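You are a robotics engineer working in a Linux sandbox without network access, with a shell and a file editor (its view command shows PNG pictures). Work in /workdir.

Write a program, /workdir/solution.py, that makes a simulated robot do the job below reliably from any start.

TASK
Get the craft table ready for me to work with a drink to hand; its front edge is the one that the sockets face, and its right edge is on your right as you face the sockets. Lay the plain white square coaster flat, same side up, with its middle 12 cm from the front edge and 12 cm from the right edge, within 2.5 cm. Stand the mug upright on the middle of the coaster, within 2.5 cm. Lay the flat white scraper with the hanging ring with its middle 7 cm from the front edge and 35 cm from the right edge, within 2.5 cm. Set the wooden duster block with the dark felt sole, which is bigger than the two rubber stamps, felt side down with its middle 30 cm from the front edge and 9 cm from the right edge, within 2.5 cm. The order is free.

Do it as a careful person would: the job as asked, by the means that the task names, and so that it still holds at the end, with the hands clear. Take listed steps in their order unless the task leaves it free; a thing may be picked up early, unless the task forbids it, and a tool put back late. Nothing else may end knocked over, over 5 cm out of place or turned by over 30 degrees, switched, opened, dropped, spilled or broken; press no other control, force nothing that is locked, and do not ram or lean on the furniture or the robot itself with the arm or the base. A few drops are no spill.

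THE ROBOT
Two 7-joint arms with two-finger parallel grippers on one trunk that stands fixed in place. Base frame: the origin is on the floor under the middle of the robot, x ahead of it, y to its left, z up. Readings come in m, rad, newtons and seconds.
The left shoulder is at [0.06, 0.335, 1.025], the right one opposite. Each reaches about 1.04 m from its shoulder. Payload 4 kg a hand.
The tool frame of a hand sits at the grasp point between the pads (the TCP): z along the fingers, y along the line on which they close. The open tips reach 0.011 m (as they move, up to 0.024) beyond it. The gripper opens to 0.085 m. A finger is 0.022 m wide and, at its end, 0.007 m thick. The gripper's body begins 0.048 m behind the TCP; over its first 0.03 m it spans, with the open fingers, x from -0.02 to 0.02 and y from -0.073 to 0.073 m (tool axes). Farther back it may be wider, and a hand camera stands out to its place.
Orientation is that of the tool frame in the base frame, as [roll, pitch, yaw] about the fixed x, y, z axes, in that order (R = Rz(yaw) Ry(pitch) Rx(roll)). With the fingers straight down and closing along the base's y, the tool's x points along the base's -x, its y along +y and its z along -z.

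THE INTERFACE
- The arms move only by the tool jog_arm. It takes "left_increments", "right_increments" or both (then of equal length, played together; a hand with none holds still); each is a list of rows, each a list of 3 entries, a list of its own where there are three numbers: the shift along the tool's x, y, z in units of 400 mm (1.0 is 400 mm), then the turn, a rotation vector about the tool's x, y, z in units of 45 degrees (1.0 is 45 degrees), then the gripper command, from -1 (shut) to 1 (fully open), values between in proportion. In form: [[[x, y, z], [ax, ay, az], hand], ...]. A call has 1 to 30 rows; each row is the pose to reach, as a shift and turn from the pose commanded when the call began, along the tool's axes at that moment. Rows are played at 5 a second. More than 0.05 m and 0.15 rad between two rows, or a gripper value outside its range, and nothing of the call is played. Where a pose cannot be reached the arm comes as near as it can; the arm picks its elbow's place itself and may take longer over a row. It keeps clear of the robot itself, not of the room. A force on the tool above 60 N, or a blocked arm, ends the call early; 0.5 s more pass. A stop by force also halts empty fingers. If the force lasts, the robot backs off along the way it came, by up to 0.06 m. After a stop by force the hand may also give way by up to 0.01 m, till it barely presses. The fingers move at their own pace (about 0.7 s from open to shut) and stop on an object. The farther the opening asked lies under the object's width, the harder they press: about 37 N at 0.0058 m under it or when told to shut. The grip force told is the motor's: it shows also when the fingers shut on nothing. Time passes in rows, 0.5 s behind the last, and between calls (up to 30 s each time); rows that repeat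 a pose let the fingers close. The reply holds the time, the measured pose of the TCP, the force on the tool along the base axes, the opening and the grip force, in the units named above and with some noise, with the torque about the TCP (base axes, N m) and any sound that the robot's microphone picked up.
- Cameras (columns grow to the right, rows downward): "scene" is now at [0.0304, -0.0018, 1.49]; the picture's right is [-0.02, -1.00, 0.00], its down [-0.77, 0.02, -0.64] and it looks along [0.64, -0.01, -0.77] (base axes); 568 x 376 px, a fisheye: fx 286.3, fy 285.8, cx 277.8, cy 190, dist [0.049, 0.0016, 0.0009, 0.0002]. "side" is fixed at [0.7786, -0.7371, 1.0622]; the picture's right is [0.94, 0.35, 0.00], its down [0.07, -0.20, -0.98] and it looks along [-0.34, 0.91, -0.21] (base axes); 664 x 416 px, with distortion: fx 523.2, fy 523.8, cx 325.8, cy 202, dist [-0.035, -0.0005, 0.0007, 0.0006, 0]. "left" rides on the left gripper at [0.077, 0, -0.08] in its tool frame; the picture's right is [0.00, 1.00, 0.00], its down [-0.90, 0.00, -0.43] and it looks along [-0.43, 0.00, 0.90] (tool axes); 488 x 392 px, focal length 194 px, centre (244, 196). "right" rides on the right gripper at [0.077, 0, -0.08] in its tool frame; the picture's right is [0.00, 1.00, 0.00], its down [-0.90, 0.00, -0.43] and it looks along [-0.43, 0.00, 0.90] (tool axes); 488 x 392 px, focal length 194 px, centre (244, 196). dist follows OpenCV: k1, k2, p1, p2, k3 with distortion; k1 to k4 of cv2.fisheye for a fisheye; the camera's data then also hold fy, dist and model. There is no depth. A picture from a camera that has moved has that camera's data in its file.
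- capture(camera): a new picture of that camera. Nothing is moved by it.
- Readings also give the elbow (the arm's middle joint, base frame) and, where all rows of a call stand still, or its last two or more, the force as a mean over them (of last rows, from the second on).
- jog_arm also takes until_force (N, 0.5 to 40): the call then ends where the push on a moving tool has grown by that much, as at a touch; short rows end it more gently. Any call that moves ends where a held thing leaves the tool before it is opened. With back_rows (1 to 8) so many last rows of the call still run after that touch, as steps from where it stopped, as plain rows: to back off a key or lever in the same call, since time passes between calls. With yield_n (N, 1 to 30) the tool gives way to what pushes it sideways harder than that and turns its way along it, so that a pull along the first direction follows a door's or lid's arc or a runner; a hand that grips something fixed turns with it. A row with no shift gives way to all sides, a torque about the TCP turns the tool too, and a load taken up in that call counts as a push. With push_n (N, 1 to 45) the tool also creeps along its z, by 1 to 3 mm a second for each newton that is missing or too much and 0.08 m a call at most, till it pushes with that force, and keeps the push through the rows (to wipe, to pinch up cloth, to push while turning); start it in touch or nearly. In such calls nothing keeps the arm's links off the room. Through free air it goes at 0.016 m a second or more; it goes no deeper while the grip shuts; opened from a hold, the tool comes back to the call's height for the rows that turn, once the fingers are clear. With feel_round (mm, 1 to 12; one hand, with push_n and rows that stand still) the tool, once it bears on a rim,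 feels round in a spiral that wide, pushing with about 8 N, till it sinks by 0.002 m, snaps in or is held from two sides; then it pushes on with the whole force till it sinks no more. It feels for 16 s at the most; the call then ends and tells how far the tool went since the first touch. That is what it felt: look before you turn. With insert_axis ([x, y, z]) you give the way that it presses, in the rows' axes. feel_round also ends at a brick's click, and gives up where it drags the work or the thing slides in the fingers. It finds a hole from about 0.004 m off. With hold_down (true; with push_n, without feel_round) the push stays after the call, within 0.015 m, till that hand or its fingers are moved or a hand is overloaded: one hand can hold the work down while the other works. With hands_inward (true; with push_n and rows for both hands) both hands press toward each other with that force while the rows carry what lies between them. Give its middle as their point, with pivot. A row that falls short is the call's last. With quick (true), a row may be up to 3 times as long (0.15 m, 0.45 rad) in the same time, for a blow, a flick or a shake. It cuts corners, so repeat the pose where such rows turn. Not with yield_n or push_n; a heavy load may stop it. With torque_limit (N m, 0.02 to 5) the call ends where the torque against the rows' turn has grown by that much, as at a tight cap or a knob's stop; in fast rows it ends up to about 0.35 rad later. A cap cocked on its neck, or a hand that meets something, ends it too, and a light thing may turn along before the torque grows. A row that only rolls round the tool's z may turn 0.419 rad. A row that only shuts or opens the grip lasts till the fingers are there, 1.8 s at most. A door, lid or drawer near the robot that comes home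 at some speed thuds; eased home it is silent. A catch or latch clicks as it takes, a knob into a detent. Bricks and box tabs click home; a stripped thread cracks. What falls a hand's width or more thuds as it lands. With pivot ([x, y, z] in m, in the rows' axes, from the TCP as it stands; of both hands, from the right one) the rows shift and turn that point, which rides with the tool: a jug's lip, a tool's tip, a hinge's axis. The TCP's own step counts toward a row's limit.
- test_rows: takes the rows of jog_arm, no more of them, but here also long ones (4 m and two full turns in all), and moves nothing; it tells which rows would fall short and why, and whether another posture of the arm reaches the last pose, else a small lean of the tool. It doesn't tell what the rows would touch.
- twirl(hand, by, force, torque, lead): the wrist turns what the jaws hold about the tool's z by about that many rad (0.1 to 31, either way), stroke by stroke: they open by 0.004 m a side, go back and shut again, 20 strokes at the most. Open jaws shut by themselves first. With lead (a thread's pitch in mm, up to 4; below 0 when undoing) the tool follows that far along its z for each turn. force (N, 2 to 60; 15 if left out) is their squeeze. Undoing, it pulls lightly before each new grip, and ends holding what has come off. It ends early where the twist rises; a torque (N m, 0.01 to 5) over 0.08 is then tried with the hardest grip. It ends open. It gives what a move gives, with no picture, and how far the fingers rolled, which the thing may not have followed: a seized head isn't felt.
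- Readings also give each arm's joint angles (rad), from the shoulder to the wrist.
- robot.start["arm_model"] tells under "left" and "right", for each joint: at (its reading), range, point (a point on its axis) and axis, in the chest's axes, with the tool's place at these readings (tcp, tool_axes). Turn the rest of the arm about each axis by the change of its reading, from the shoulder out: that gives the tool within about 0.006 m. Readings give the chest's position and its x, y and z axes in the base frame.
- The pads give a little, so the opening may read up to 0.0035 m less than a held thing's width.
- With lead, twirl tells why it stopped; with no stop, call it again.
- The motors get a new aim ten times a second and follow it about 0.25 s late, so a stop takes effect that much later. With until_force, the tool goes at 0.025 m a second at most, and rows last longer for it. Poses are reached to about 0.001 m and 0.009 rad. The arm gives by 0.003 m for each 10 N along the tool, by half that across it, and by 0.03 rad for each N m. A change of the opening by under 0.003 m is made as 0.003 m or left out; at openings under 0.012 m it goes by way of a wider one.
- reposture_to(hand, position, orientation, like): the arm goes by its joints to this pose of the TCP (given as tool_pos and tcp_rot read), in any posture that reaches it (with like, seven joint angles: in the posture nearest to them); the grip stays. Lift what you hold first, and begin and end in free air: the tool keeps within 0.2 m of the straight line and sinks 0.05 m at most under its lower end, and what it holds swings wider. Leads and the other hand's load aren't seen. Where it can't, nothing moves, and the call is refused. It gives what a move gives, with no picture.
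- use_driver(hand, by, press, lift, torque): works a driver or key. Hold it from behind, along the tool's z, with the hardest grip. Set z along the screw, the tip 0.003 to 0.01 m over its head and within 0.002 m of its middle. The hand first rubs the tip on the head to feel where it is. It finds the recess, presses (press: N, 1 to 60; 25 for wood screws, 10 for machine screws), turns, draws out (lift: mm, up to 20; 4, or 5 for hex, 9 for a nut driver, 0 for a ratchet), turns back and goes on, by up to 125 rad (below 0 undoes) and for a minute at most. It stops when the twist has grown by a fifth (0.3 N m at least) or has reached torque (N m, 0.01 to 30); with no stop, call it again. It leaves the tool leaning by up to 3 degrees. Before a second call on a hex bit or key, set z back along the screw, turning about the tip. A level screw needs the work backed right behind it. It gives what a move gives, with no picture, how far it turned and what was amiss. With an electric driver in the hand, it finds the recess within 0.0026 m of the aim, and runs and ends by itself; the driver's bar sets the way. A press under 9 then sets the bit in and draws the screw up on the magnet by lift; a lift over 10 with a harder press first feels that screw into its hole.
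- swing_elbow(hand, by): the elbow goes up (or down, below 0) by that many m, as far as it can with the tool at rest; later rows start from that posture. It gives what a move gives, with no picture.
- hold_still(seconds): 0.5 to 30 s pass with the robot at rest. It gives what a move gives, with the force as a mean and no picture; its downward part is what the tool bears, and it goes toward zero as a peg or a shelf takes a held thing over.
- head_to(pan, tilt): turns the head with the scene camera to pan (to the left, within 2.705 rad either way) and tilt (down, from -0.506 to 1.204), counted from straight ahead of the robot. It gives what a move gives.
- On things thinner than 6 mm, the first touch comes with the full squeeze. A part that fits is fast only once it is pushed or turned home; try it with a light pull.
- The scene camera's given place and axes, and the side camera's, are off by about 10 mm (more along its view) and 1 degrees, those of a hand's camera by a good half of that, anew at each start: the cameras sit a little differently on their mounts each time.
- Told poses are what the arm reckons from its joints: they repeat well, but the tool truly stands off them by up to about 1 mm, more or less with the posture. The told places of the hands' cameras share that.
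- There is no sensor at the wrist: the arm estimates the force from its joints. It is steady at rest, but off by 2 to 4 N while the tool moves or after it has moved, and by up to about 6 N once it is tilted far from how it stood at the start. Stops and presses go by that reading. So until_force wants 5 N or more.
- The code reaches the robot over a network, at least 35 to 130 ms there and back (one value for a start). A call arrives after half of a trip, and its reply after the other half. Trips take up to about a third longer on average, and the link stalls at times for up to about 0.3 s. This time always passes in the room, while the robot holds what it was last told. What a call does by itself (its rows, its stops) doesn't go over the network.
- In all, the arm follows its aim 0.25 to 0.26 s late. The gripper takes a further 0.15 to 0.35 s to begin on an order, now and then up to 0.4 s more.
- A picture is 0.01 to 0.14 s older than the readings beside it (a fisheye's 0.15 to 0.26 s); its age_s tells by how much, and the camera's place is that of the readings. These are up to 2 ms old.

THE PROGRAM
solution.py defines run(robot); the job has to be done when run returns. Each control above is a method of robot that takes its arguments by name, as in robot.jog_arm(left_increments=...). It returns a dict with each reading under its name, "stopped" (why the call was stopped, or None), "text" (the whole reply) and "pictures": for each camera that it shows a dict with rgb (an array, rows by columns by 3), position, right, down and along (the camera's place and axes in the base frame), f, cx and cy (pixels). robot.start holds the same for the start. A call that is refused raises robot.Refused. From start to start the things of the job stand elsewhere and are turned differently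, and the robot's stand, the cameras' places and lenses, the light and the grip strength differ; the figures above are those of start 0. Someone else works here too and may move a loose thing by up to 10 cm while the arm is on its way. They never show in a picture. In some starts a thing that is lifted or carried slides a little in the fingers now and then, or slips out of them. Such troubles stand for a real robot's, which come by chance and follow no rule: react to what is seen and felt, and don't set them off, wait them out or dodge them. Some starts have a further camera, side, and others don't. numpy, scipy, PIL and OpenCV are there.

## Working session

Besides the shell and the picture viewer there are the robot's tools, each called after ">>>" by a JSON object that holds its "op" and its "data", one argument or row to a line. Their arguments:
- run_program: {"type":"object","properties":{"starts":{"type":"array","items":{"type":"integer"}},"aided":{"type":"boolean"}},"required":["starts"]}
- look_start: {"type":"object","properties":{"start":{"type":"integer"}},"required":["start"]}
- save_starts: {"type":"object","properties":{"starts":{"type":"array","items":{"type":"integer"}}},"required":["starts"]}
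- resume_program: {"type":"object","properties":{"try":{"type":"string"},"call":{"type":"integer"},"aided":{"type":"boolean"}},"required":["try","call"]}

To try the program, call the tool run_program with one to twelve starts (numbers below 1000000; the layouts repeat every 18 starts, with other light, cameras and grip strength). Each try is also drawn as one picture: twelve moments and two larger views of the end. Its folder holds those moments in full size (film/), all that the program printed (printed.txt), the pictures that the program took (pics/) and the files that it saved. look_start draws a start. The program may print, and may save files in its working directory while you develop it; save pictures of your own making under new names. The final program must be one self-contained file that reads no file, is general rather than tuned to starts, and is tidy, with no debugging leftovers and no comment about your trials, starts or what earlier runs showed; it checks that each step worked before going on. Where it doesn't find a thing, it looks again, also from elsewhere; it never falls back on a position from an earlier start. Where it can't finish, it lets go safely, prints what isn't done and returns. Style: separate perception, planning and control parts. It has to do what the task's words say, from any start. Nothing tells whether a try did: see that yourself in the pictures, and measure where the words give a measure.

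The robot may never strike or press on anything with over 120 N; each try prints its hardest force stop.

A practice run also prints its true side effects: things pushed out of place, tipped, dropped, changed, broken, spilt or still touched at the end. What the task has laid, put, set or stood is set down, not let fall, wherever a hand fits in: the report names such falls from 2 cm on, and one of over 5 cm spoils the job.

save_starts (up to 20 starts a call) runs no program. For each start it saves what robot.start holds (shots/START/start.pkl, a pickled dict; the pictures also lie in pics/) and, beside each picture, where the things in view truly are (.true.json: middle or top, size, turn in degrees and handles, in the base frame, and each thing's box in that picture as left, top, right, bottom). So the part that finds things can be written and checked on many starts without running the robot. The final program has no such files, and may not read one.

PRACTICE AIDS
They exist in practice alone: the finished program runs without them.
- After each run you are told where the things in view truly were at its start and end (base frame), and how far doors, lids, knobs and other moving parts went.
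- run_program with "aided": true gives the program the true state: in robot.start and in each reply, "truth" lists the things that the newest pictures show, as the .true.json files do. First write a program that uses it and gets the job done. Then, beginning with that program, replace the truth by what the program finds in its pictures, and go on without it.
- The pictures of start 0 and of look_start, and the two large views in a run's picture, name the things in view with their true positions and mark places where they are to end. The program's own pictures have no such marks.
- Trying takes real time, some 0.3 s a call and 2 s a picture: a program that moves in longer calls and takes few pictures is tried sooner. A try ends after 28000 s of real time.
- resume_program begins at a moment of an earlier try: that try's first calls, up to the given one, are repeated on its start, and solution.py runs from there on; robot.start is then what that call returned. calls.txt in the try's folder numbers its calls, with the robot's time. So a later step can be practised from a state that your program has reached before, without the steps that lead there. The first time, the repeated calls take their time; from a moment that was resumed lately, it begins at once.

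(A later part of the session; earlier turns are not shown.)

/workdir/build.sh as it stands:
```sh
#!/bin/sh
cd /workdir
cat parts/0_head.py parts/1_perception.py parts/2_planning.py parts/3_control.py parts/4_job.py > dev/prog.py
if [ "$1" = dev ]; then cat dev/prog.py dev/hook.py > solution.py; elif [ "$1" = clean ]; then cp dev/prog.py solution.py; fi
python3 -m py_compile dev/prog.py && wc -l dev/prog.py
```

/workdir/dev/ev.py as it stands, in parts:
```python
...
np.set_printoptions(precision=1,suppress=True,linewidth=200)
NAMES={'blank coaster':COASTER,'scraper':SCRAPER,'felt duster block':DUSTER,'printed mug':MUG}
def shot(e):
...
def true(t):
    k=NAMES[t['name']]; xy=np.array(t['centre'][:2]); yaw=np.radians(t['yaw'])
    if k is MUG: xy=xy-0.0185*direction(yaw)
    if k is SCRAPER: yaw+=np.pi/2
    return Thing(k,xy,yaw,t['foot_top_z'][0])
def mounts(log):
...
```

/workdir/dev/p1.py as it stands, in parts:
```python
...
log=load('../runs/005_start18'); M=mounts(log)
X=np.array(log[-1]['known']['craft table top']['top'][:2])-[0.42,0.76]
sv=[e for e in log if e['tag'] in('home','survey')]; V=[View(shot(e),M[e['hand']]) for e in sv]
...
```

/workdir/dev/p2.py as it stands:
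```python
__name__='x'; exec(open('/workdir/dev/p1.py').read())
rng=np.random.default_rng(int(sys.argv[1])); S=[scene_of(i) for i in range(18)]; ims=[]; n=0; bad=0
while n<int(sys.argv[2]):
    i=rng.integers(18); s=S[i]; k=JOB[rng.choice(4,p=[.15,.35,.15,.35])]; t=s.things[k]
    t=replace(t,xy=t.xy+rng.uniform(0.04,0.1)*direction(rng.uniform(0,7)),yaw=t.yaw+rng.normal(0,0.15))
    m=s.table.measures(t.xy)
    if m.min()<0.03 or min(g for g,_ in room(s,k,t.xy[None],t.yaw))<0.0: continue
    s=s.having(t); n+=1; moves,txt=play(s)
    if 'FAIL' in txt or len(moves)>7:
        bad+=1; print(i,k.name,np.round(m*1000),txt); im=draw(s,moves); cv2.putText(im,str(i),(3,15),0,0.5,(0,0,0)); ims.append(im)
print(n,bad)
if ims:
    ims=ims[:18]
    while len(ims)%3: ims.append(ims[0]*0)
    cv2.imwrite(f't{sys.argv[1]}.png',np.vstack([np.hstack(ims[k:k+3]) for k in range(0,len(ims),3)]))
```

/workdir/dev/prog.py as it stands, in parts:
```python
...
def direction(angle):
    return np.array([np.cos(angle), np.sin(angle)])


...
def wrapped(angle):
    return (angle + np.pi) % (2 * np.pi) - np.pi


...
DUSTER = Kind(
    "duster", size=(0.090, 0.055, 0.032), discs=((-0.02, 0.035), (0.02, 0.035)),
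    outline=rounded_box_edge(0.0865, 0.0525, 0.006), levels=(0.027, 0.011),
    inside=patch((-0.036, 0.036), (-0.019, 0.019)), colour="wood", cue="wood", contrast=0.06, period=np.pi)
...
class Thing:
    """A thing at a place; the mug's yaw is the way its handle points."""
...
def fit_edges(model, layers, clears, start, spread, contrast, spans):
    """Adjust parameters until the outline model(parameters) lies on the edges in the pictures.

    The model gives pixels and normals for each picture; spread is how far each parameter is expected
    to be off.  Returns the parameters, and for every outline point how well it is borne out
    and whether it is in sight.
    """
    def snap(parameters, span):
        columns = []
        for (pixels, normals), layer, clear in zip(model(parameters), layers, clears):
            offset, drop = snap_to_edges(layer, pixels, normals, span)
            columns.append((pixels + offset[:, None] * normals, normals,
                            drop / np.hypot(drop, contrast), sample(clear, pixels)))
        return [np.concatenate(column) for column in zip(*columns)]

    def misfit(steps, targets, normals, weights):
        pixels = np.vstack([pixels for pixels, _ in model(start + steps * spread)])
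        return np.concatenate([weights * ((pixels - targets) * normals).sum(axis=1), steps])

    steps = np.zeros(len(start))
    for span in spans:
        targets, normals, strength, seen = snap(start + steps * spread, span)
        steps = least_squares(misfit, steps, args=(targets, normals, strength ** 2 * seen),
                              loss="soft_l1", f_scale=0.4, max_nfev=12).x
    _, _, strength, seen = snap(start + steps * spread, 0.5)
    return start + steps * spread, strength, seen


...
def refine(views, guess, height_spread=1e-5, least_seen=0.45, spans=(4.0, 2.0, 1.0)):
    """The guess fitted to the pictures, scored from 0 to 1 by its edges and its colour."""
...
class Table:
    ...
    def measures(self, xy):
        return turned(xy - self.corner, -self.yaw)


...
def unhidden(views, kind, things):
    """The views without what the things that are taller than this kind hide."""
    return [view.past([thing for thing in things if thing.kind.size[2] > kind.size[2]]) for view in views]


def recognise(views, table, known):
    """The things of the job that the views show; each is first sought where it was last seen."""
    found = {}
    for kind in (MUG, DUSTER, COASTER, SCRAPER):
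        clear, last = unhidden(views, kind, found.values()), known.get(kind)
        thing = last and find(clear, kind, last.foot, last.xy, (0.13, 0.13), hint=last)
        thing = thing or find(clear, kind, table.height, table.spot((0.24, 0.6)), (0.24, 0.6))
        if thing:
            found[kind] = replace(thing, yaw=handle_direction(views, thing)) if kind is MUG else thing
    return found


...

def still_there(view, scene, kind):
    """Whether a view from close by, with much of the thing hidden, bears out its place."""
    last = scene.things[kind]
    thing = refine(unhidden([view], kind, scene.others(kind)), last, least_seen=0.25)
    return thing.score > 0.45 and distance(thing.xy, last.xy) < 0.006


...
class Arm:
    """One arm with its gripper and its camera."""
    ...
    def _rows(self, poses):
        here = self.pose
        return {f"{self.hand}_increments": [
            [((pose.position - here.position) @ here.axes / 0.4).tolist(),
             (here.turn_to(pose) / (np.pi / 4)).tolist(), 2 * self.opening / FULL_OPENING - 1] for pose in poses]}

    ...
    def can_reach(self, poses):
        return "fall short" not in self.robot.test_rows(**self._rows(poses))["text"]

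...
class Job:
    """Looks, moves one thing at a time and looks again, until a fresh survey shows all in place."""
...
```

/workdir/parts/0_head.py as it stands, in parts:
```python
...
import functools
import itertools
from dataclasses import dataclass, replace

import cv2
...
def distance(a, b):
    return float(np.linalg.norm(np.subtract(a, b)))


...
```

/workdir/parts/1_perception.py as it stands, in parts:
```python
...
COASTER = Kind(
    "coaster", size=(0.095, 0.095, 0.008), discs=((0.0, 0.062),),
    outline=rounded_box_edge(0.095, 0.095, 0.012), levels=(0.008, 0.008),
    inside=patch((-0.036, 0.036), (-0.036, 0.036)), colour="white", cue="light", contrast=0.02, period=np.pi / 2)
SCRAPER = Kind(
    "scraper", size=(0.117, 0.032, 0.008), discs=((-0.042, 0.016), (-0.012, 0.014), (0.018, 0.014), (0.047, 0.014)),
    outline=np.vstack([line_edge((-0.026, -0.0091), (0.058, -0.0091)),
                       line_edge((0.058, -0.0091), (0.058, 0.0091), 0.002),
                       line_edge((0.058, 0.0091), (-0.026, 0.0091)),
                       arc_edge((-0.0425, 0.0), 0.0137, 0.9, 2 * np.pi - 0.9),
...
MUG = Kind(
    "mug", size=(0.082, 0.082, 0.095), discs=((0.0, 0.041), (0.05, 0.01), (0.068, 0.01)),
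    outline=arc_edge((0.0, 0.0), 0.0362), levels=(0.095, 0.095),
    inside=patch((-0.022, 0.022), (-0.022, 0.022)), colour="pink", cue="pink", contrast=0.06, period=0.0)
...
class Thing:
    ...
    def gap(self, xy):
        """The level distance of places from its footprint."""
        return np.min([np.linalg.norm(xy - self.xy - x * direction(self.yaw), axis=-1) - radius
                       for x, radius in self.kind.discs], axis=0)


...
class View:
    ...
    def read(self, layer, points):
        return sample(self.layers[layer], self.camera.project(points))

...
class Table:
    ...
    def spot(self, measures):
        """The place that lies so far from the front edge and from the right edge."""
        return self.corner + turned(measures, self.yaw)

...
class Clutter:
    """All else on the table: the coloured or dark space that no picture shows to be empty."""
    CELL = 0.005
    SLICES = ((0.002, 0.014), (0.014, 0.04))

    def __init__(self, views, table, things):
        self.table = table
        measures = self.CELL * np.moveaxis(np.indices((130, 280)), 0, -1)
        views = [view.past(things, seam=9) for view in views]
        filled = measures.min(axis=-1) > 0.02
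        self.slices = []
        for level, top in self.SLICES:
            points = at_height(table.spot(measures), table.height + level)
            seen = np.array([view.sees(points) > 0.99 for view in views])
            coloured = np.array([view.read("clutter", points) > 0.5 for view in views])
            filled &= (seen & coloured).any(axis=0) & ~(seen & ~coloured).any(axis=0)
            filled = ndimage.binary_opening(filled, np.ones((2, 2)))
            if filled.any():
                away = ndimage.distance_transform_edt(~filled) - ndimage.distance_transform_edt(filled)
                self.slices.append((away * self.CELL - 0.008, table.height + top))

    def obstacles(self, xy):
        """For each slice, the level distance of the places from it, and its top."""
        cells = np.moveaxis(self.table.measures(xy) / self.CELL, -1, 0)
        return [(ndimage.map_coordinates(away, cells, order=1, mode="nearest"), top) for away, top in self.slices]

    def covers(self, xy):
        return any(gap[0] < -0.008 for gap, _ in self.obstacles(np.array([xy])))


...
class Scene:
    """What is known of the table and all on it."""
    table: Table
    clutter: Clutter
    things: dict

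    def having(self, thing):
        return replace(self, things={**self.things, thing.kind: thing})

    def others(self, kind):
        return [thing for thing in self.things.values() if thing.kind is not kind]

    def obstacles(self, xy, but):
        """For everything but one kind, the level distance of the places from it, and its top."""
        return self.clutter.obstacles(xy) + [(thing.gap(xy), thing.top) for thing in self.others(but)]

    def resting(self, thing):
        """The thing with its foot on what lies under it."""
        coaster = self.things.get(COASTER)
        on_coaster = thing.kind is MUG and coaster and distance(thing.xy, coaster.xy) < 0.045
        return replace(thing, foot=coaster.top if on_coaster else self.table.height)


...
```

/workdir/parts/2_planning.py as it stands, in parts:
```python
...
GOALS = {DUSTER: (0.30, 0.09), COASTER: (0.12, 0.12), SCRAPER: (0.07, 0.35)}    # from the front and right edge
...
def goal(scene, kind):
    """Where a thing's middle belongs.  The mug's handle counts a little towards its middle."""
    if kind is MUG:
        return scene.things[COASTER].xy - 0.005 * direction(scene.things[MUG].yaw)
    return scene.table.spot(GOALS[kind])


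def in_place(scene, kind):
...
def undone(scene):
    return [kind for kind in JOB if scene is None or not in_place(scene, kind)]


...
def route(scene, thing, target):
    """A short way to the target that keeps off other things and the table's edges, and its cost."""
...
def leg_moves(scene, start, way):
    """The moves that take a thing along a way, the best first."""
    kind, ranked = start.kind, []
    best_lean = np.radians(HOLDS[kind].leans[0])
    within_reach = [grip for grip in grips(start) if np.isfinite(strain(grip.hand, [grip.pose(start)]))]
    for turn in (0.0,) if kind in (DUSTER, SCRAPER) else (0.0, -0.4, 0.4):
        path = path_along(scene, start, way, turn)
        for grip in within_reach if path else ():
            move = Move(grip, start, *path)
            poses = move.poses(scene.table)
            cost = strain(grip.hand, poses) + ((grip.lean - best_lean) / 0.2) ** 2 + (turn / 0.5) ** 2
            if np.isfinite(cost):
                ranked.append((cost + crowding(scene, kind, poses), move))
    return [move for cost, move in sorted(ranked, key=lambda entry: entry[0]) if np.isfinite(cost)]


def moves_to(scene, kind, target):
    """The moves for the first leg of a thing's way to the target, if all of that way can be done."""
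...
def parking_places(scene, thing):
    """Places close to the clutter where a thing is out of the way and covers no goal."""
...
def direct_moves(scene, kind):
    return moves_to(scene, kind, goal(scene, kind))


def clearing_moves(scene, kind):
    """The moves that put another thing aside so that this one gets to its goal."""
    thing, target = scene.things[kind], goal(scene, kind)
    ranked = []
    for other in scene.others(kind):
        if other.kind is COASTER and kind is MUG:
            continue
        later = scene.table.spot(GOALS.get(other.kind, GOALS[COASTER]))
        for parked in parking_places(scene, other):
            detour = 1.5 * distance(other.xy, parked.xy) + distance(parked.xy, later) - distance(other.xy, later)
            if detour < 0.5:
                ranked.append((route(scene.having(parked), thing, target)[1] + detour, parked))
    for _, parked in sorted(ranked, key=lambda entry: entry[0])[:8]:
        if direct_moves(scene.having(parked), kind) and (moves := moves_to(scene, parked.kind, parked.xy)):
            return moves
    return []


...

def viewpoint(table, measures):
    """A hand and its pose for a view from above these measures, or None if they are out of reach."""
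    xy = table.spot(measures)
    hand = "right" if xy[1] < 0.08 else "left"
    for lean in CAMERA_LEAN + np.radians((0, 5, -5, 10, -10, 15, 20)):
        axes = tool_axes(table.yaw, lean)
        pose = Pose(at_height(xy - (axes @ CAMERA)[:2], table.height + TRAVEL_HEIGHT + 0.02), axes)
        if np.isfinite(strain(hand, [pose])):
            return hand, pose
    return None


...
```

```bash
cd /workdir && python3 - <<'EOF'
p=open('/workdir/parts/2_planning.py').read()
a=p.index('def clearing_moves'); b=p.index('def viewpoint')
p=p[:a]+'''def clearing_moves(scene, kind, most_things=1):
    """The moves that begin to put other things aside so that this one gets to its goal."""
    thing, target = scene.things[kind], goal(scene, kind)
    choices = []
    for other in scene.others(kind):
        if other.kind is COASTER and kind is MUG:
            continue
        later, ranked = scene.table.spot(GOALS.get(other.kind, GOALS[COASTER])), []
        for parked in parking_places(scene, other):
            detour = 1.5 * distance(other.xy, parked.xy) + distance(parked.xy, later) - distance(other.xy, later)
            if detour < 0.5 and distance(other.xy, parked.xy) > 0.025:
                ranked.append((route(scene.having(parked), thing, target)[1] + detour, parked))
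        choices += sorted(ranked, key=operator.itemgetter(0))[:20 // most_things ** 2:2]
    for _, parked in sorted(choices, key=operator.itemgetter(0)):
        after = scene.having(parked)
        if direct_moves(after, kind) or (most_things > 1 and clearing_moves(after, kind, most_things - 1)):
            if moves := moves_to(scene, parked.kind, parked.xy):
                return moves
    return []


def next_moves(scene):
    """The choices for the next step: straight to a goal if that is open, else clearing a way, else a tight one."""
    due = [kind for kind in undone(scene) if kind in scene.things and (kind is not MUG or in_place(scene, COASTER))]
    first = [kind for kind in due if kind is not SCRAPER or COASTER not in due]    # its goal is in the coaster's way
    tight = replace(scene, slack=0.012)
    tries = [(direct_moves, scene, first), (clearing_moves, scene, first[::-1]),
             (direct_moves, tight, first), (clearing_moves, tight, first[::-1]),
             (functools.partial(clearing_moves, most_things=2), scene, first[::-1]), (direct_moves, tight, due)]
    for planner, assumed, kinds in tries:
        for kind in kinds:
            if moves := planner(assumed, kind):
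                return moves
    return []


'''+p[b:]
p=p.replace("key=lambda entry: entry[0]","key=operator.itemgetter(0)")
open('/workdir/parts/2_planning.py','w').write(p)
p=open('/workdir/parts/1_perception.py').read()
p=p.replace("    things: dict\n\n","    things: dict\n    slack: float = 0.0      # by how much the generous outlines of the obstacles are drawn in\n\n")
p=p.replace("        return self.clutter.obstacles(xy) + [(thing.gap(xy), thing.top) for thing in self.others(but)]\n","        found = self.clutter.obstacles(xy) + [(thing.gap(xy), thing.top) for thing in self.others(but)]\n        return [(gap + self.slack, top) for gap, top in found]\n")
p=p.replace("SLICES = ((0.002, 0.014), (0.014, 0.04))","SLICES = ((0.002, 0.014), (0.014, 0.024), (0.024, 0.04))")
open('/workdir/parts/1_perception.py','w').write(p)
h=open('/workdir/parts/0_head.py').read().replace("import itertools\n","import itertools\nimport operator\n")
open('/workdir/parts/0_head.py','w').write(h)
EOF
./build.sh; cd dev; (OMP_NUM_THREADS=1 python3 p2.py 1 120 > o1.txt &  OMP_NUM_THREADS=1 python3 p2.py 2 120 > o2.txt; wait); cat o1.txt o2.txt
```

```text
1294 dev/prog.py
1 scraper [295. 153.] FAIL ['scraper'] 10.3s dR(h-1,l28,t0) cL(h-15,l25,t0) cR(h30,l25,t-23) mR(h15,l32,t0) dR(h-1,l28,t0) mR(h15,l32,t0) dR(h-1,l28,t0) mR(h15,l32,t0) dR(h-1,l28,t0) mR(h15,l32,t0) dR(h-1,l28,t0) mR(h15,l32,t0)
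12 scraper [242. 134.] ok 17.3s sR(h-3,l25,t0) dR(h-1,l28,t0) sR(h-3,l32,t0) mR(h45,l32,t0) cL(h-15,l25,t0) cL(h-30,l25,t0) cR(h15,l25,t0) sR(h-3,l25,t0) mR(h45,l32,t-23)
17 duster [277. 292.] ok 2.5s mL(h-15,l32,t0) cL(h0,l25,t0) cL(h-30,l33,t0) mL(h-15,l32,t0) dL(h-7,l40,t0) sL(h-3,l32,t0) dL(h-7,l34,t0) dR(h-7,l34,t0)
17 duster [297. 312.] FAIL ['duster'] 17.3s mL(h-15,l32,t0) cL(h0,l25,t0) cR(h30,l25,t0) sL(h-3,l39,t0) mL(h-30,l32,t0)
5 duster [389. 290.] FAIL ['duster'] 15.2s cL(h0,l15,t0) cL(h-15,l15,t0) cR(h15,l25,t0) mL(h-30,l32,t0) sR(h-3,l25,t0)
17 mug [178. 340.] ok 2.7s mL(h-15,l32,t0) cL(h0,l25,t0) cL(h-30,l33,t0) mL(h-15,l32,t0) dL(h-1,l45,t0) sL(h-3,l32,t0) dL(h-1,l34,t0) dR(h-1,l34,t0)
120 6
10 duster [322. 311.] FAIL ['duster'] 22.9s mL(h-15,l22,t0) cL(h0,l15,t0) cR(h45,l25,t-23) sL(h-3,l25,t0) mL(h-30,l32,t0)
17 duster [401. 302.] FAIL ['duster'] 15.8s mL(h-15,l32,t0) cL(h0,l25,t0) cL(h-30,l33,t0) mL(h-15,l32,t0) sL(h-3,l32,t0)
17 mug [188. 365.] ok 2.5s mL(h-15,l32,t0) cL(h0,l25,t0) cL(h-30,l33,t0) mL(h-15,l32,t0) dL(h-1,l45,t0) sL(h-3,l32,t0) dL(h-1,l34,t0) dR(h-1,l34,t0)
120 3
```

```bash
cd /workdir && cat > dev/hook.py <<'EOF'


# ---------------------------------------------------------------- development hook
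import pickle, time, traceback
_N={'blank coaster':COASTER,'scraper':SCRAPER,'felt duster block':DUSTER,'printed mug':MUG}
_K={}; _LOG=[]; _OUT=[]; _S={'tag':''}
def _true(kind):
    t=next((_K[n] for n,k in _N.items() if k is kind and n in _K),None)
    if t is None: return None
    xy=np.array(t['centre'][:2]); yaw=np.radians(t['yaw'])
    if kind is MUG: xy=xy-0.0185*direction(yaw)
    if kind is SCRAPER: yaw+=np.pi/2
    return Thing(kind,xy,yaw,t['foot_top_z'][0],t.get('tilt',0))
def _err(th):
    t=_true(th.kind)
    if t is None: return f"{th.kind.name[0]}:{th.score:.2f}"
    p=th.kind.period or 2*np.pi
    return f"{th.kind.name[0]}:{th.score:.2f}/{distance(th.xy,t.xy)*1000:.0f}mm/{np.degrees((th.yaw-t.yaw+p/2)%p-p/2):.0f}"
def _say(s): _OUT.append(s)
class _R:
    def __init__(s,r): s._r=r; s.start=r.start; s.Refused=r.Refused; s.t=0; s.n=0
    def __getattr__(s,name):
        f=getattr(s._r,name)
        def g(**kw):
            s.n+=1
            try: r=f(**kw)
            except s.Refused as e: _say(f'REFUSED {name} {e}'); raise
            s.last=r; s.t=r.get('time',s.t)
            for t in r.get('truth',[]): _K[t['name']]=t
            if name=='test_rows' and 'fall short' in r['text']: _say('TEST '+r['text'][:200])
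            if name=='jog_arm':
                h=next(k for k in kw if 'increments' in k)[:-11]
                _say(f"  {s.n} t{s.t} {h[0]} n{len(kw[h+'_increments'])} {np.round(r[h+'_tool_pos'],4).tolist()} w{r[h+'_gripper_width']} g{r[h+'_grip_force']} F{r[h+'_wrist_force']} {[k for k in kw if 'incr' not in k]} {(r['stopped'] or '')[:70]}")
            return r
        return g
_shot=Arm.shot
def _shot2(self):
    s=_shot(self); r=self.robot.last; p=dict(r['pictures'][self.hand]); p['rgb']=cv2.imencode('.png',p['rgb'])[1]
    _LOG.append(dict(tag=_S['tag'],hand=self.hand,pic=p,truth={t['name']:t for t in r.get('truth',[])},known=dict(_K),pose=(s.tool.position,s.tool.axes),w=s.opening,n=self.robot.n))
    return s
Arm.shot=_shot2
_brief=[]
def _b(s): _say(s); _brief.append(s)
def _wrap(name,report):
    f=globals()[name]
    def g(*a,**k):
        try: r=f(*a,**k)
        except Setback as e: _LOG[-1]['tag']=name; raise
        report(r,*a); return r
    globals()[name]=g
def _tag(name,kind,exp): _LOG[-1].update(tag=name,kind=kind.name,expected=(exp.xy,exp.yaw,exp.foot))
def _r_track(r,v,scene,kind):
    _tag('track',kind,scene.things[kind]); _say('track '+(_err(r) if r else kind.name+' NONE')+(f' moved {distance(r.xy,scene.things[kind].xy)*1000:.0f}' if r else ''))
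    if r is None or distance(r.xy,scene.things[kind].xy)>0.012: _brief.append('['+_OUT[-1]+']')
def _r_still(r,v,scene,kind):
    _tag('still',kind,scene.things[kind]); t=refine(unhidden([v],kind,scene.others(kind)),scene.things[kind],least_seen=0.25)
    _say(f'still {r} {_err(t)} moved {distance(t.xy,scene.things[kind].xy)*1000:.0f}')
def _r_sag(r,v,exp):
    _tag('sag',MUG,exp); t=_true(MUG)
    _say(f"sag {np.round(r*1000,1)}"+(f" true {np.round((t.base-exp.base)*1000,1)} tilt {t.score}" if t else ''))
_wrap('track',_r_track); _wrap('still_there',_r_still); _wrap('sag',_r_sag)
_wrap('recognise',lambda r,*a:_b('<'+' '.join(_err(t) for t in r.values())+'>'))
_make=Job.make
def _make2(self,m):
    g=m.grip; _brief.append(f"{m.start.kind.name[0]}{g.hand[0].upper()}")
    _say(f"MOVE {m.start.kind.name} {g.hand} h{np.degrees(wrapped(m.start.yaw+g.heading)):.0f} l{np.degrees(g.lean):.0f} t{np.degrees(m.end.yaw-m.start.yaw):.0f} {np.round(self.table.measures(m.start.xy),3)} -> {np.round(self.table.measures(m.end.xy),3)}")
    _make(self,m)
Job.make=_make2
_run=run; _print=print
def print(*a): _b('!'+' '.join(map(str,a))[:110]+'!')
def run(robot):
    R=_R(robot)
    try: _run(R)
    except Exception: _b(traceback.format_exc())
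    if 'craft table top' in _K:
        X=np.array(_K['craft table top']['top'][:2])-[0.42,0.76]; c=lambda n:np.array(_K[n]['centre'][:2])
        _b('ERR '+' '.join(f"{k.name[0]}{distance(c(n),X+GOALS[k] if k in GOALS else c('blank coaster'))*1000:.0f}" for n,k in _N.items())+f" axis{distance(_true(MUG).xy,c('blank coaster'))*1000:.0f}")
    pickle.dump(_LOG,open('log.pkl','wb')); open('trace.txt','w').write('\n'.join(_OUT)+'\n')
    _print(' '.join(_brief),f't{R.t} pics{len(_LOG)}')
EOF
./build.sh dev
```

```text
1294 dev/prog.py
```

>>> {"op": "run_program", "data": {
  "starts": [0],
  "aided": true
}}

```text
start 0: the program ran to its end; ended at 239 s after 132 calls; force stops 0; side effects: none; picture: runs/006_start0/film.png
truly, at the start (base frame, m): blank coaster middle [0.585, 0.335, 0.744], turned -8.0 degrees; craft table top top [0.87, 0.41, 0.74], turned -90.0 degrees; printed mug middle [0.533, 0.007, 0.787], turned -90.0 degrees; scraper middle [0.681, -0.122, 0.744], turned -93.0 degrees; felt duster block middle [0.765, -0.085, 0.756], turned -1.0 degrees
truly, at the end (base frame, m): blank coaster middle [0.566, -0.233, 0.744], turned -9.0 degrees; craft table top top [0.87, 0.41, 0.74], turned -90.0 degrees; printed mug middle [0.564, -0.245, 0.795], turned -92.0 degrees; scraper middle [0.519, 0.001, 0.744], turned -94.0 degrees; felt duster block middle [0.75, -0.26, 0.756], turned 0.0 degrees; sealing wax block middle [0.75, 0.585, 0.746], turned -90.0 degrees; rubber stamp middle [0.765, 0.45, 0.754], turned -83.0 degrees; powdered gift tag middle [0.76, 0.649, 0.743], turned -85.0 degrees
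truly, parts that move: embossing press crank turns from 0 (shut) to 1130 (open) degrees: 0 at the start, 0 to 0 on the way, 0 at the end; embossing press pressure roller turns from 0 (shut) to 360 (open) degrees: 0 at the start, 0 to 0 on the way, 0 at the end; sealing wax pot power switch turns from -12 (shut) to 12 (open) degrees: -12 at the start, -12 to -12 on the way, -12 at the end; embossing heat tool power switch turns from -12 (shut) to 12 (open) degrees: -12 at the start, -12 to -12 on the way, -12 at the end; embossing press bed slides from 0 (shut) to 235 (open) mm: 0 at the start, 0 to 0 on the way, 0 at the end
<m:0.95/3mm/0 d:0.89/2mm/0 c:0.96/0mm/-0 s:0.83/1mm/0> dR mL [track m:0.93/2mm/-2 moved 73] mR cL cR mR sR <m:0.87/1mm/2 d:0.95/1mm/-1 c:0.74/1mm/-0 s:0.91/1mm/0> !The coaster, the mug, the scraper and the duster are in place.! ERR c5 s1 d0 m12 axis7 t239.2 pics40
```

View /workdir/runs/006_start0/film.png

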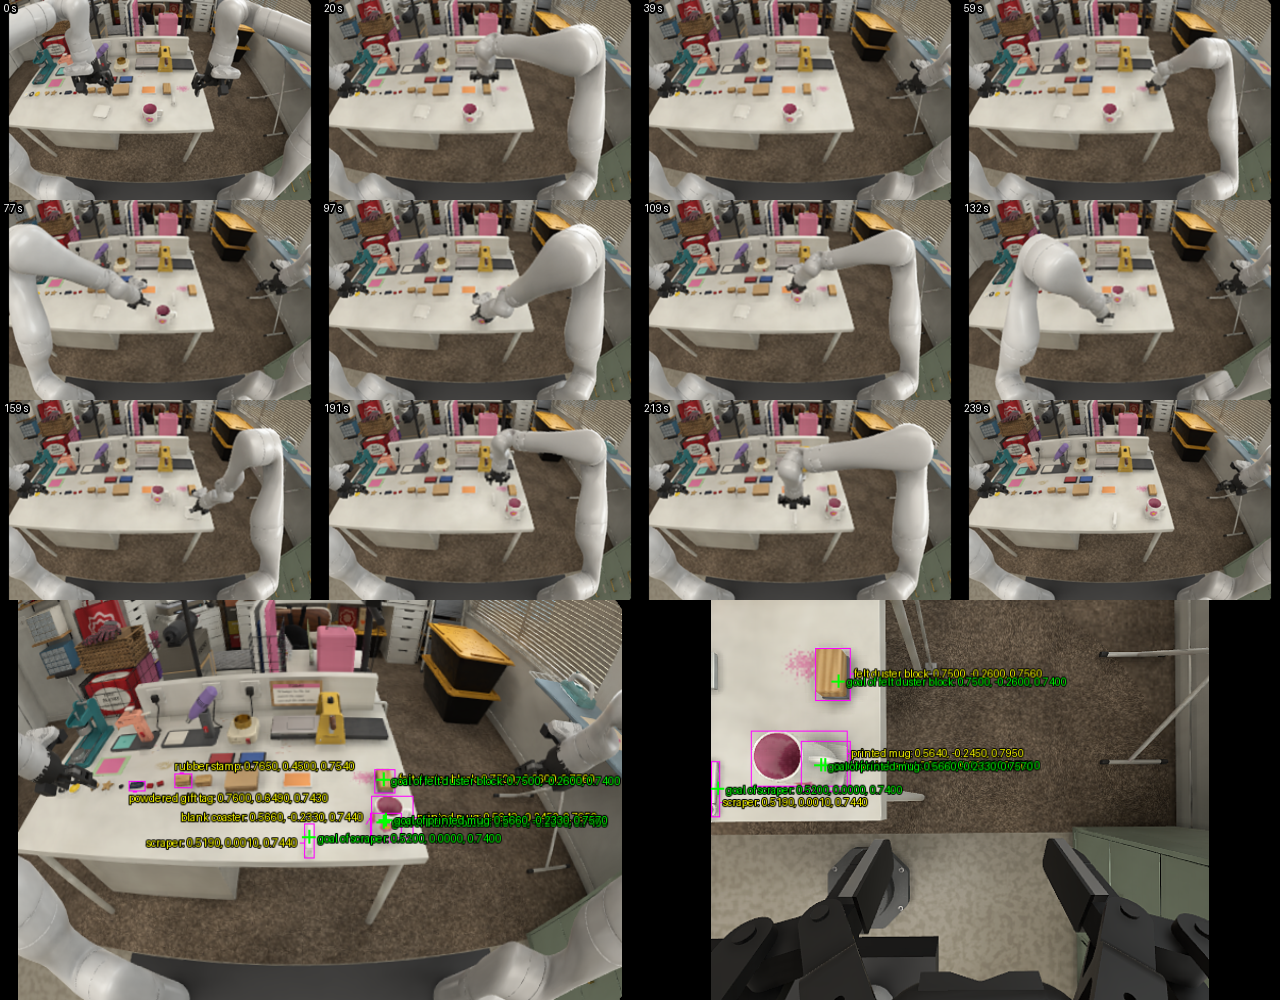

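```bash
cd /workdir && cut -c1-150 runs/006_start0/trace.txt
```

```text
  4 t17.4 r n6 [0.5165, -0.2914, 0.9504] w0.0852 g0.1 F[0.2, -1.0, -0.2] [] 
  6 t20.2 r n11 [0.6337, -0.0507, 0.9489] w0.0852 g0.1 F[-0.1, -1.1, -2.1] [] 
  8 t24.9 r n20 [0.462, -0.521, 1.0602] w0.0852 g0.0 F[1.9, -1.9, 0.1] [] 
  9 t28.5 l n15 [0.6341, 0.2491, 0.9509] w0.0852 g0.0 F[0.3, 2.4, 2.0] [] 
  11 t31.6 l n12 [0.5119, 0.5282, 0.9509] w0.0852 g0.0 F[1.1, 0.2, 1.3] [] 
<m:0.95/3mm/0 d:0.89/2mm/0 c:0.96/0mm/-0 s:0.83/1mm/0>
  13 t39.1 l n6 [0.4602, 0.5487, 1.0604] w0.0852 g0.1 F[-0.5, 0.9, 1.9] [] 
MOVE duster right h-1 l28 t0 [0.318 0.266] -> [0.3  0.09]
  15 t43.9 r n20 [0.7086, -0.0818, 0.9204] w0.0852 g0.1 F[1.1, -0.3, 0.4] [] 
track d:0.99/1mm/1 moved 2
  17 t46.1 r n6 [0.7638, -0.0842, 0.8107] w0.0852 g0.0 F[1.3, -0.8, -0.8] [] 
track d:0.98/1mm/1 moved 1
  19 t47.5 r n2 [0.7642, -0.0853, 0.811] w0.0852 g0.0 F[1.0, -1.2, -1.1] [] 
  20 t50.7 r n13 [0.7645, -0.0851, 0.7734] w0.0852 g0.0 F[1.9, -1.1, 0.0] ['until_force'] 
still True d:0.82/2mm/0 moved 1
  22 t53.0 r n2 [0.7645, -0.085, 0.7736] w0.0528 g36.7 F[1.9, -1.1, -0.3] [] 
  23 t54.3 r n4 [0.764, -0.0855, 0.7968] w0.0528 g35.7 F[1.8, -0.3, -1.6] [] 
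  24 t58.5 r n18 [0.7496, -0.2599, 0.7895] w0.0528 g36.1 F[1.8, -1.2, 0.5] [] 
  25 t60.6 r n10 [0.7496, -0.2594, 0.7736] w0.0528 g36.7 F[0.3, -2.5, 2.4] ['until_force'] stopped in row 7 (right hand): the force on the tool change
  26 t62.2 r n2 [0.7497, -0.2593, 0.7736] w0.0847 g0.0 F[0.7, -2.1, 2.2] [] 
  27 t63.8 r n5 [0.7493, -0.2596, 0.8099] w0.0847 g0.0 F[1.9, -0.8, 0.8] [] 
  28 t65.6 r n6 [0.6909, -0.2595, 0.9195] w0.0847 g0.0 F[-0.3, -0.5, 1.1] [] 
track d:0.99/2mm/-1 moved 2
  30 t71.0 r n15 [0.4605, -0.5205, 1.0611] w0.0847 g0.1 F[1.8, -1.1, -1.6] [] 
MOVE mug left h-30 l32 t0 [0.083 0.378] -> [0.23 0.33]
  32 t75.5 l n19 [0.5241, 0.075, 0.9193] w0.0353 g0.0 F[0.2, 2.6, 0.6] [] 
track m:0.93/1mm/0 moved 4
  34 t77.0 l n3 [0.5483, 0.0593, 0.8768] w0.0353 g0.1 F[0.8, 0.8, 0.2] [] 
track m:0.93/2mm/-2 moved 73
  36 t78.4 l n3 [0.5481, 0.0593, 0.9192] w0.0353 g0.2 F[0.7, 2.6, 0.7] [] 
  37 t84.8 l n20 [0.4614, 0.5503, 1.0597] w0.0852 g0.1 F[-0.6, 1.1, 1.2] [] 
MOVE mug right h30 l32 t0 [0.072 0.303] -> [0.23 0.33]
  39 t89.5 r n20 [0.4763, -0.0291, 0.9209] w0.0353 g0.2 F[-0.8, -0.7, -0.1] [] 
track m:0.96/1mm/1 moved 1
  41 t90.9 r n3 [0.4979, -0.0165, 0.8765] w0.0353 g0.1 F[1.3, -0.6, 0.0] [] 
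track m:0.79/1mm/1 moved 0
  43 t92.0 r n2 [0.497, -0.0169, 0.8773] w0.0353 g0.1 F[1.0, -1.7, -0.4] [] 
  44 t95.6 r n15 [0.4974, -0.0166, 0.8313] w0.0353 g0.0 F[2.3, -0.3, 0.4] ['until_force'] 
still True m:0.74/0mm/1 moved 1
  46 t97.3 r n2 [0.4974, -0.0166, 0.8317] w0.0089 g36.4 F[2.9, -0.3, 1.0] [] 
  47 t98.5 r n3 [0.4975, -0.0173, 0.8473] w0.0089 g36.5 F[1.5, -1.6, -2.9] [] 
sag [-1.2  0.2  1.8] true [ 0.2 -0.6 -0.4] tilt 1
  49 t102.7 r n17 [0.6559, 0.0096, 0.8448] w0.0089 g36.6 F[2.8, -1.8, -4.2] [] 
sag [-0.   1.2 -0.9] true [ 0.6  0.3 -2.4] tilt 1
  51 t103.9 r n2 [0.656, 0.0086, 0.8465] w0.0089 g36.6 F[2.6, -1.6, -4.2] [] 
  52 t106.0 r n10 [0.6557, 0.0081, 0.8318] w0.0089 g37.3 F[2.8, -1.5, -3.4] ['until_force'] stopped in row 8 (right hand): the force on the tool chang
  53 t107.3 r n2 [0.6557, 0.0081, 0.8319] w0.0353 g0.1 F[2.9, -1.6, -1.4] [] 
  54 t109.1 r n6 [0.6563, 0.0081, 0.8768] w0.0353 g0.1 F[1.0, -0.7, -1.0] [] 
  55 t110.8 r n3 [0.6326, -0.0047, 0.9195] w0.0852 g0.1 F[1.0, 0.6, -0.6] [] 
track m:0.94/0mm/2 moved 1
  57 t116.5 r n22 [0.4607, -0.5203, 1.0606] w0.0852 g0.0 F[1.3, 0.0, 1.0] [] 
MOVE coaster left h-15 l25 t0 [0.137 0.685] -> [0.08  0.401]
  59 t119.3 l n11 [0.5267, 0.3504, 0.9192] w0.0 g26.5 F[0.3, 2.1, 1.2] [] 
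track c:0.97/0mm/0 moved 0
  61 t121.6 l n7 [0.5847, 0.3355, 0.7895] w0.0 g26.2 F[0.9, 1.2, 1.5] [] 
track c:0.98/0mm/0 moved 0
  63 t123.0 l n2 [0.586, 0.3356, 0.7899] w0.0 g26.7 F[0.8, 1.6, 0.2] [] 
  64 t125.0 l n11 [0.5853, 0.3358, 0.7744] w0.0 g26.8 F[0.7, 2.5, 3.0] ['until_force'] stopped in row 7 (left hand): the force on the tool changed by 
still True c:0.98/0mm/0 moved 0
  66 t128.8 l n15 [0.532, 0.1988, 0.7744] w0.0 g26.7 F[1.1, 0.9, 7.8] ['push_n', 'insert_axis'] 
  67 t132.4 l n15 [0.5288, 0.0539, 0.7743] w0.0 g26.3 F[-0.2, 5.1, 8.2] ['push_n', 'insert_axis'] 
  68 t133.6 l n3 [0.5271, 0.0521, 0.7855] w0.0 g26.4 F[0.0, 2.7, 1.0] [] 
  69 t135.5 l n7 [0.4684, 0.067, 0.9194] w0.0847 g0.1 F[1.1, 1.6, 0.8] [] 
track c:0.98/1mm/-0 moved 3
  71 t140.8 l n19 [0.4583, 0.5499, 1.0596] w0.0847 g0.1 F[0.6, 0.5, -0.5] [] 
MOVE coaster right h30 l25 t0 [0.08  0.404] -> [0.12 0.12]
  73 t146.0 r n22 [0.4758, 0.0243, 0.9187] w0.0 g21.6 F[1.6, -1.7, -0.2] [] 
track c:0.97/2mm/-0 moved 2
  75 t148.3 r n7 [0.526, 0.0554, 0.7893] w0.0 g22.0 F[1.7, -1.7, -1.4] [] 
track c:0.98/1mm/-0 moved 1
  77 t149.6 r n2 [0.5287, 0.0549, 0.7911] w0.0 g22.0 F[2.3, -2.1, -1.3] [] 
  78 t151.6 r n11 [0.5277, 0.0551, 0.7741] w0.0 g22.6 F[2.0, -1.7, 0.4] ['until_force'] stopped in row 7 (right hand): the force on the tool changed b
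still True c:0.98/1mm/-0 moved 0
  80 t155.3 r n15 [0.5236, -0.091, 0.774] w0.0 g26.4 F[1.9, 1.6, 8.1] ['push_n', 'insert_axis'] 
  81 t158.9 r n15 [0.5664, -0.2327, 0.7741] w0.0 g26.6 F[0.7, -0.1, 9.2] ['push_n', 'insert_axis'] 
  82 t160.1 r n3 [0.5657, -0.2328, 0.7849] w0.0 g21.6 F[1.5, -0.6, -1.1] [] 
  83 t162.1 r n7 [0.515, -0.26, 0.9197] w0.0852 g0.0 F[1.3, -1.8, -1.4] [] 
track c:0.97/2mm/0 moved 4
MOVE mug right h15 l32 t0 [0.23  0.329] -> [0.117 0.123]
  86 t165.8 r n12 [0.6385, 0.0082, 0.9198] w0.0348 g0.2 F[2.8, -1.0, 0.2] [] 
track m:0.97/1mm/2 moved 0
  88 t167.2 r n3 [0.6652, 0.0127, 0.8769] w0.0348 g0.0 F[1.4, 0.2, -1.5] [] 
track m:0.78/1mm/-1 moved 0
  90 t168.4 r n2 [0.667, 0.0143, 0.8765] w0.0348 g0.0 F[-0.2, 0.4, 0.0] [] 
  91 t172.0 r n15 [0.6667, 0.0143, 0.8318] w0.0348 g0.2 F[1.8, 0.4, 0.2] ['until_force'] 
still True m:0.71/1mm/-1 moved 0
  93 t173.9 r n2 [0.6668, 0.0144, 0.8319] w0.0084 g36.7 F[2.0, 0.3, 0.2] [] 
  94 t175.3 r n4 [0.6671, 0.0151, 0.8562] w0.0084 g36.4 F[2.1, -0.5, -1.9] [] 
sag [-0.4  2.   3.2] true [0.6 0.7 0.6] tilt 1
  96 t180.9 r n24 [0.555, -0.1944, 0.8523] w0.0084 g37.4 F[0.6, -1.6, -2.0] [] 
sag [ 1.3 -1.8 -2.2] true [ 1.7 -2.8 -3.4] tilt 1
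  98 t182.0 r n2 [0.5524, -0.1913, 0.8551] w0.0084 g37.2 F[0.1, -0.9, -3.0] [] 
  99 t184.0 r n10 [0.5525, -0.1914, 0.8401] w0.0084 g36.3 F[1.2, -1.7, -3.4] ['until_force'] stopped in row 7 (right hand): the force on the tool chan
  100 t185.6 r n2 [0.5526, -0.1914, 0.8401] w0.0348 g0.1 F[1.0, -1.0, -0.3] [] 
  101 t187.5 r n6 [0.5522, -0.1915, 0.8851] w0.0348 g0.1 F[1.9, -1.6, 0.0] [] 
  102 t189.2 r n3 [0.5328, -0.1959, 0.9189] w0.0852 g0.0 F[1.3, -0.3, -0.8] [] 
track m:0.98/1mm/-1 moved 1
MOVE scraper right h-3 l15 t0 [0.232 0.228] -> [0.07 0.35]
  105 t191.3 r n6 [0.6494, -0.1197, 0.9196] w0.0451 g0.1 F[1.4, -0.2, 0.3] [] 
track s:0.92/1mm/-0 moved 0
  107 t193.8 r n6 [0.6853, -0.1222, 0.7896] w0.0451 g0.1 F[0.8, 0.1, -1.8] [] 
track s:0.87/0mm/-1 moved 1
  109 t195.3 r n2 [0.6852, -0.1222, 0.79] w0.0451 g0.1 F[0.6, -0.1, -2.3] [] 
  110 t197.9 r n13 [0.6847, -0.1223, 0.7638] w0.0451 g0.1 F[-1.4, -1.5, 1.4] ['until_force'] stopped in row 10 (right hand): the force on the tool cha
  111 t198.9 r n2 [0.6845, -0.1222, 0.7672] w0.0451 g0.1 F[0.3, -1.2, 0.7] [] 
still True s:0.86/0mm/-1 moved 0
  113 t200.6 r n2 [0.6846, -0.1222, 0.7674] w0.0199 g36.8 F[0.3, -1.0, 0.7] [] 
  114 t201.8 r n3 [0.6845, -0.1222, 0.7834] w0.0199 g36.2 F[1.2, -1.1, 0.9] [] 
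  115 t206.6 r n21 [0.522, 0.0003, 0.7834] w0.0199 g36.9 F[1.5, -0.9, -0.4] [] 
  116 t208.6 r n10 [0.5221, 0.0006, 0.7675] w0.0199 g36.8 F[1.6, -1.2, -0.4] ['until_force'] stopped in row 7 (right hand): the force on the tool chan
  117 t210.0 r n2 [0.5221, 0.0006, 0.7675] w0.0449 g0.0 F[1.3, -1.4, -0.4] [] 
  118 t211.4 r n4 [0.5219, 0.0001, 0.7896] w0.0449 g0.2 F[2.3, -1.1, -1.4] [] 
  119 t213.2 r n6 [0.4881, 0.0016, 0.9192] w0.0847 g0.1 F[0.0, -0.5, 1.1] [] 
track s:0.95/1mm/-0 moved 1
  121 t217.5 r n16 [0.6233, -0.3684, 0.9391] w0.0847 g0.1 F[0.2, 1.1, -0.8] [] 
  123 t219.8 r n8 [0.4426, -0.3365, 0.939] w0.0847 g0.1 F[2.1, -0.5, 0.2] [] 
  125 t222.7 r n11 [0.6244, -0.1477, 0.9398] w0.0847 g0.0 F[0.4, -1.1, -1.0] [] 
  127 t225.0 r n8 [0.4428, -0.1163, 0.9399] w0.0847 g0.0 F[2.5, 0.9, -0.6] [] 
  129 t229.3 r n17 [0.4586, -0.5202, 1.0596] w0.0847 g0.1 F[1.9, 0.5, -0.3] [] 
  130 t233.6 l n18 [0.4428, 0.1109, 0.9389] w0.0847 g0.0 F[0.3, 1.3, 0.8] [] 
<m:0.87/1mm/2 d:0.95/1mm/-1 c:0.74/1mm/-0 s:0.91/1mm/0>
  132 t239.2 l n18 [0.4604, 0.5508, 1.0589] w0.0847 g0.0 F[0.8, 0.2, 0.2] [] 
!The coaster, the mug, the scraper and the duster are in place.!
ERR c5 s1 d0 m12 axis7
```

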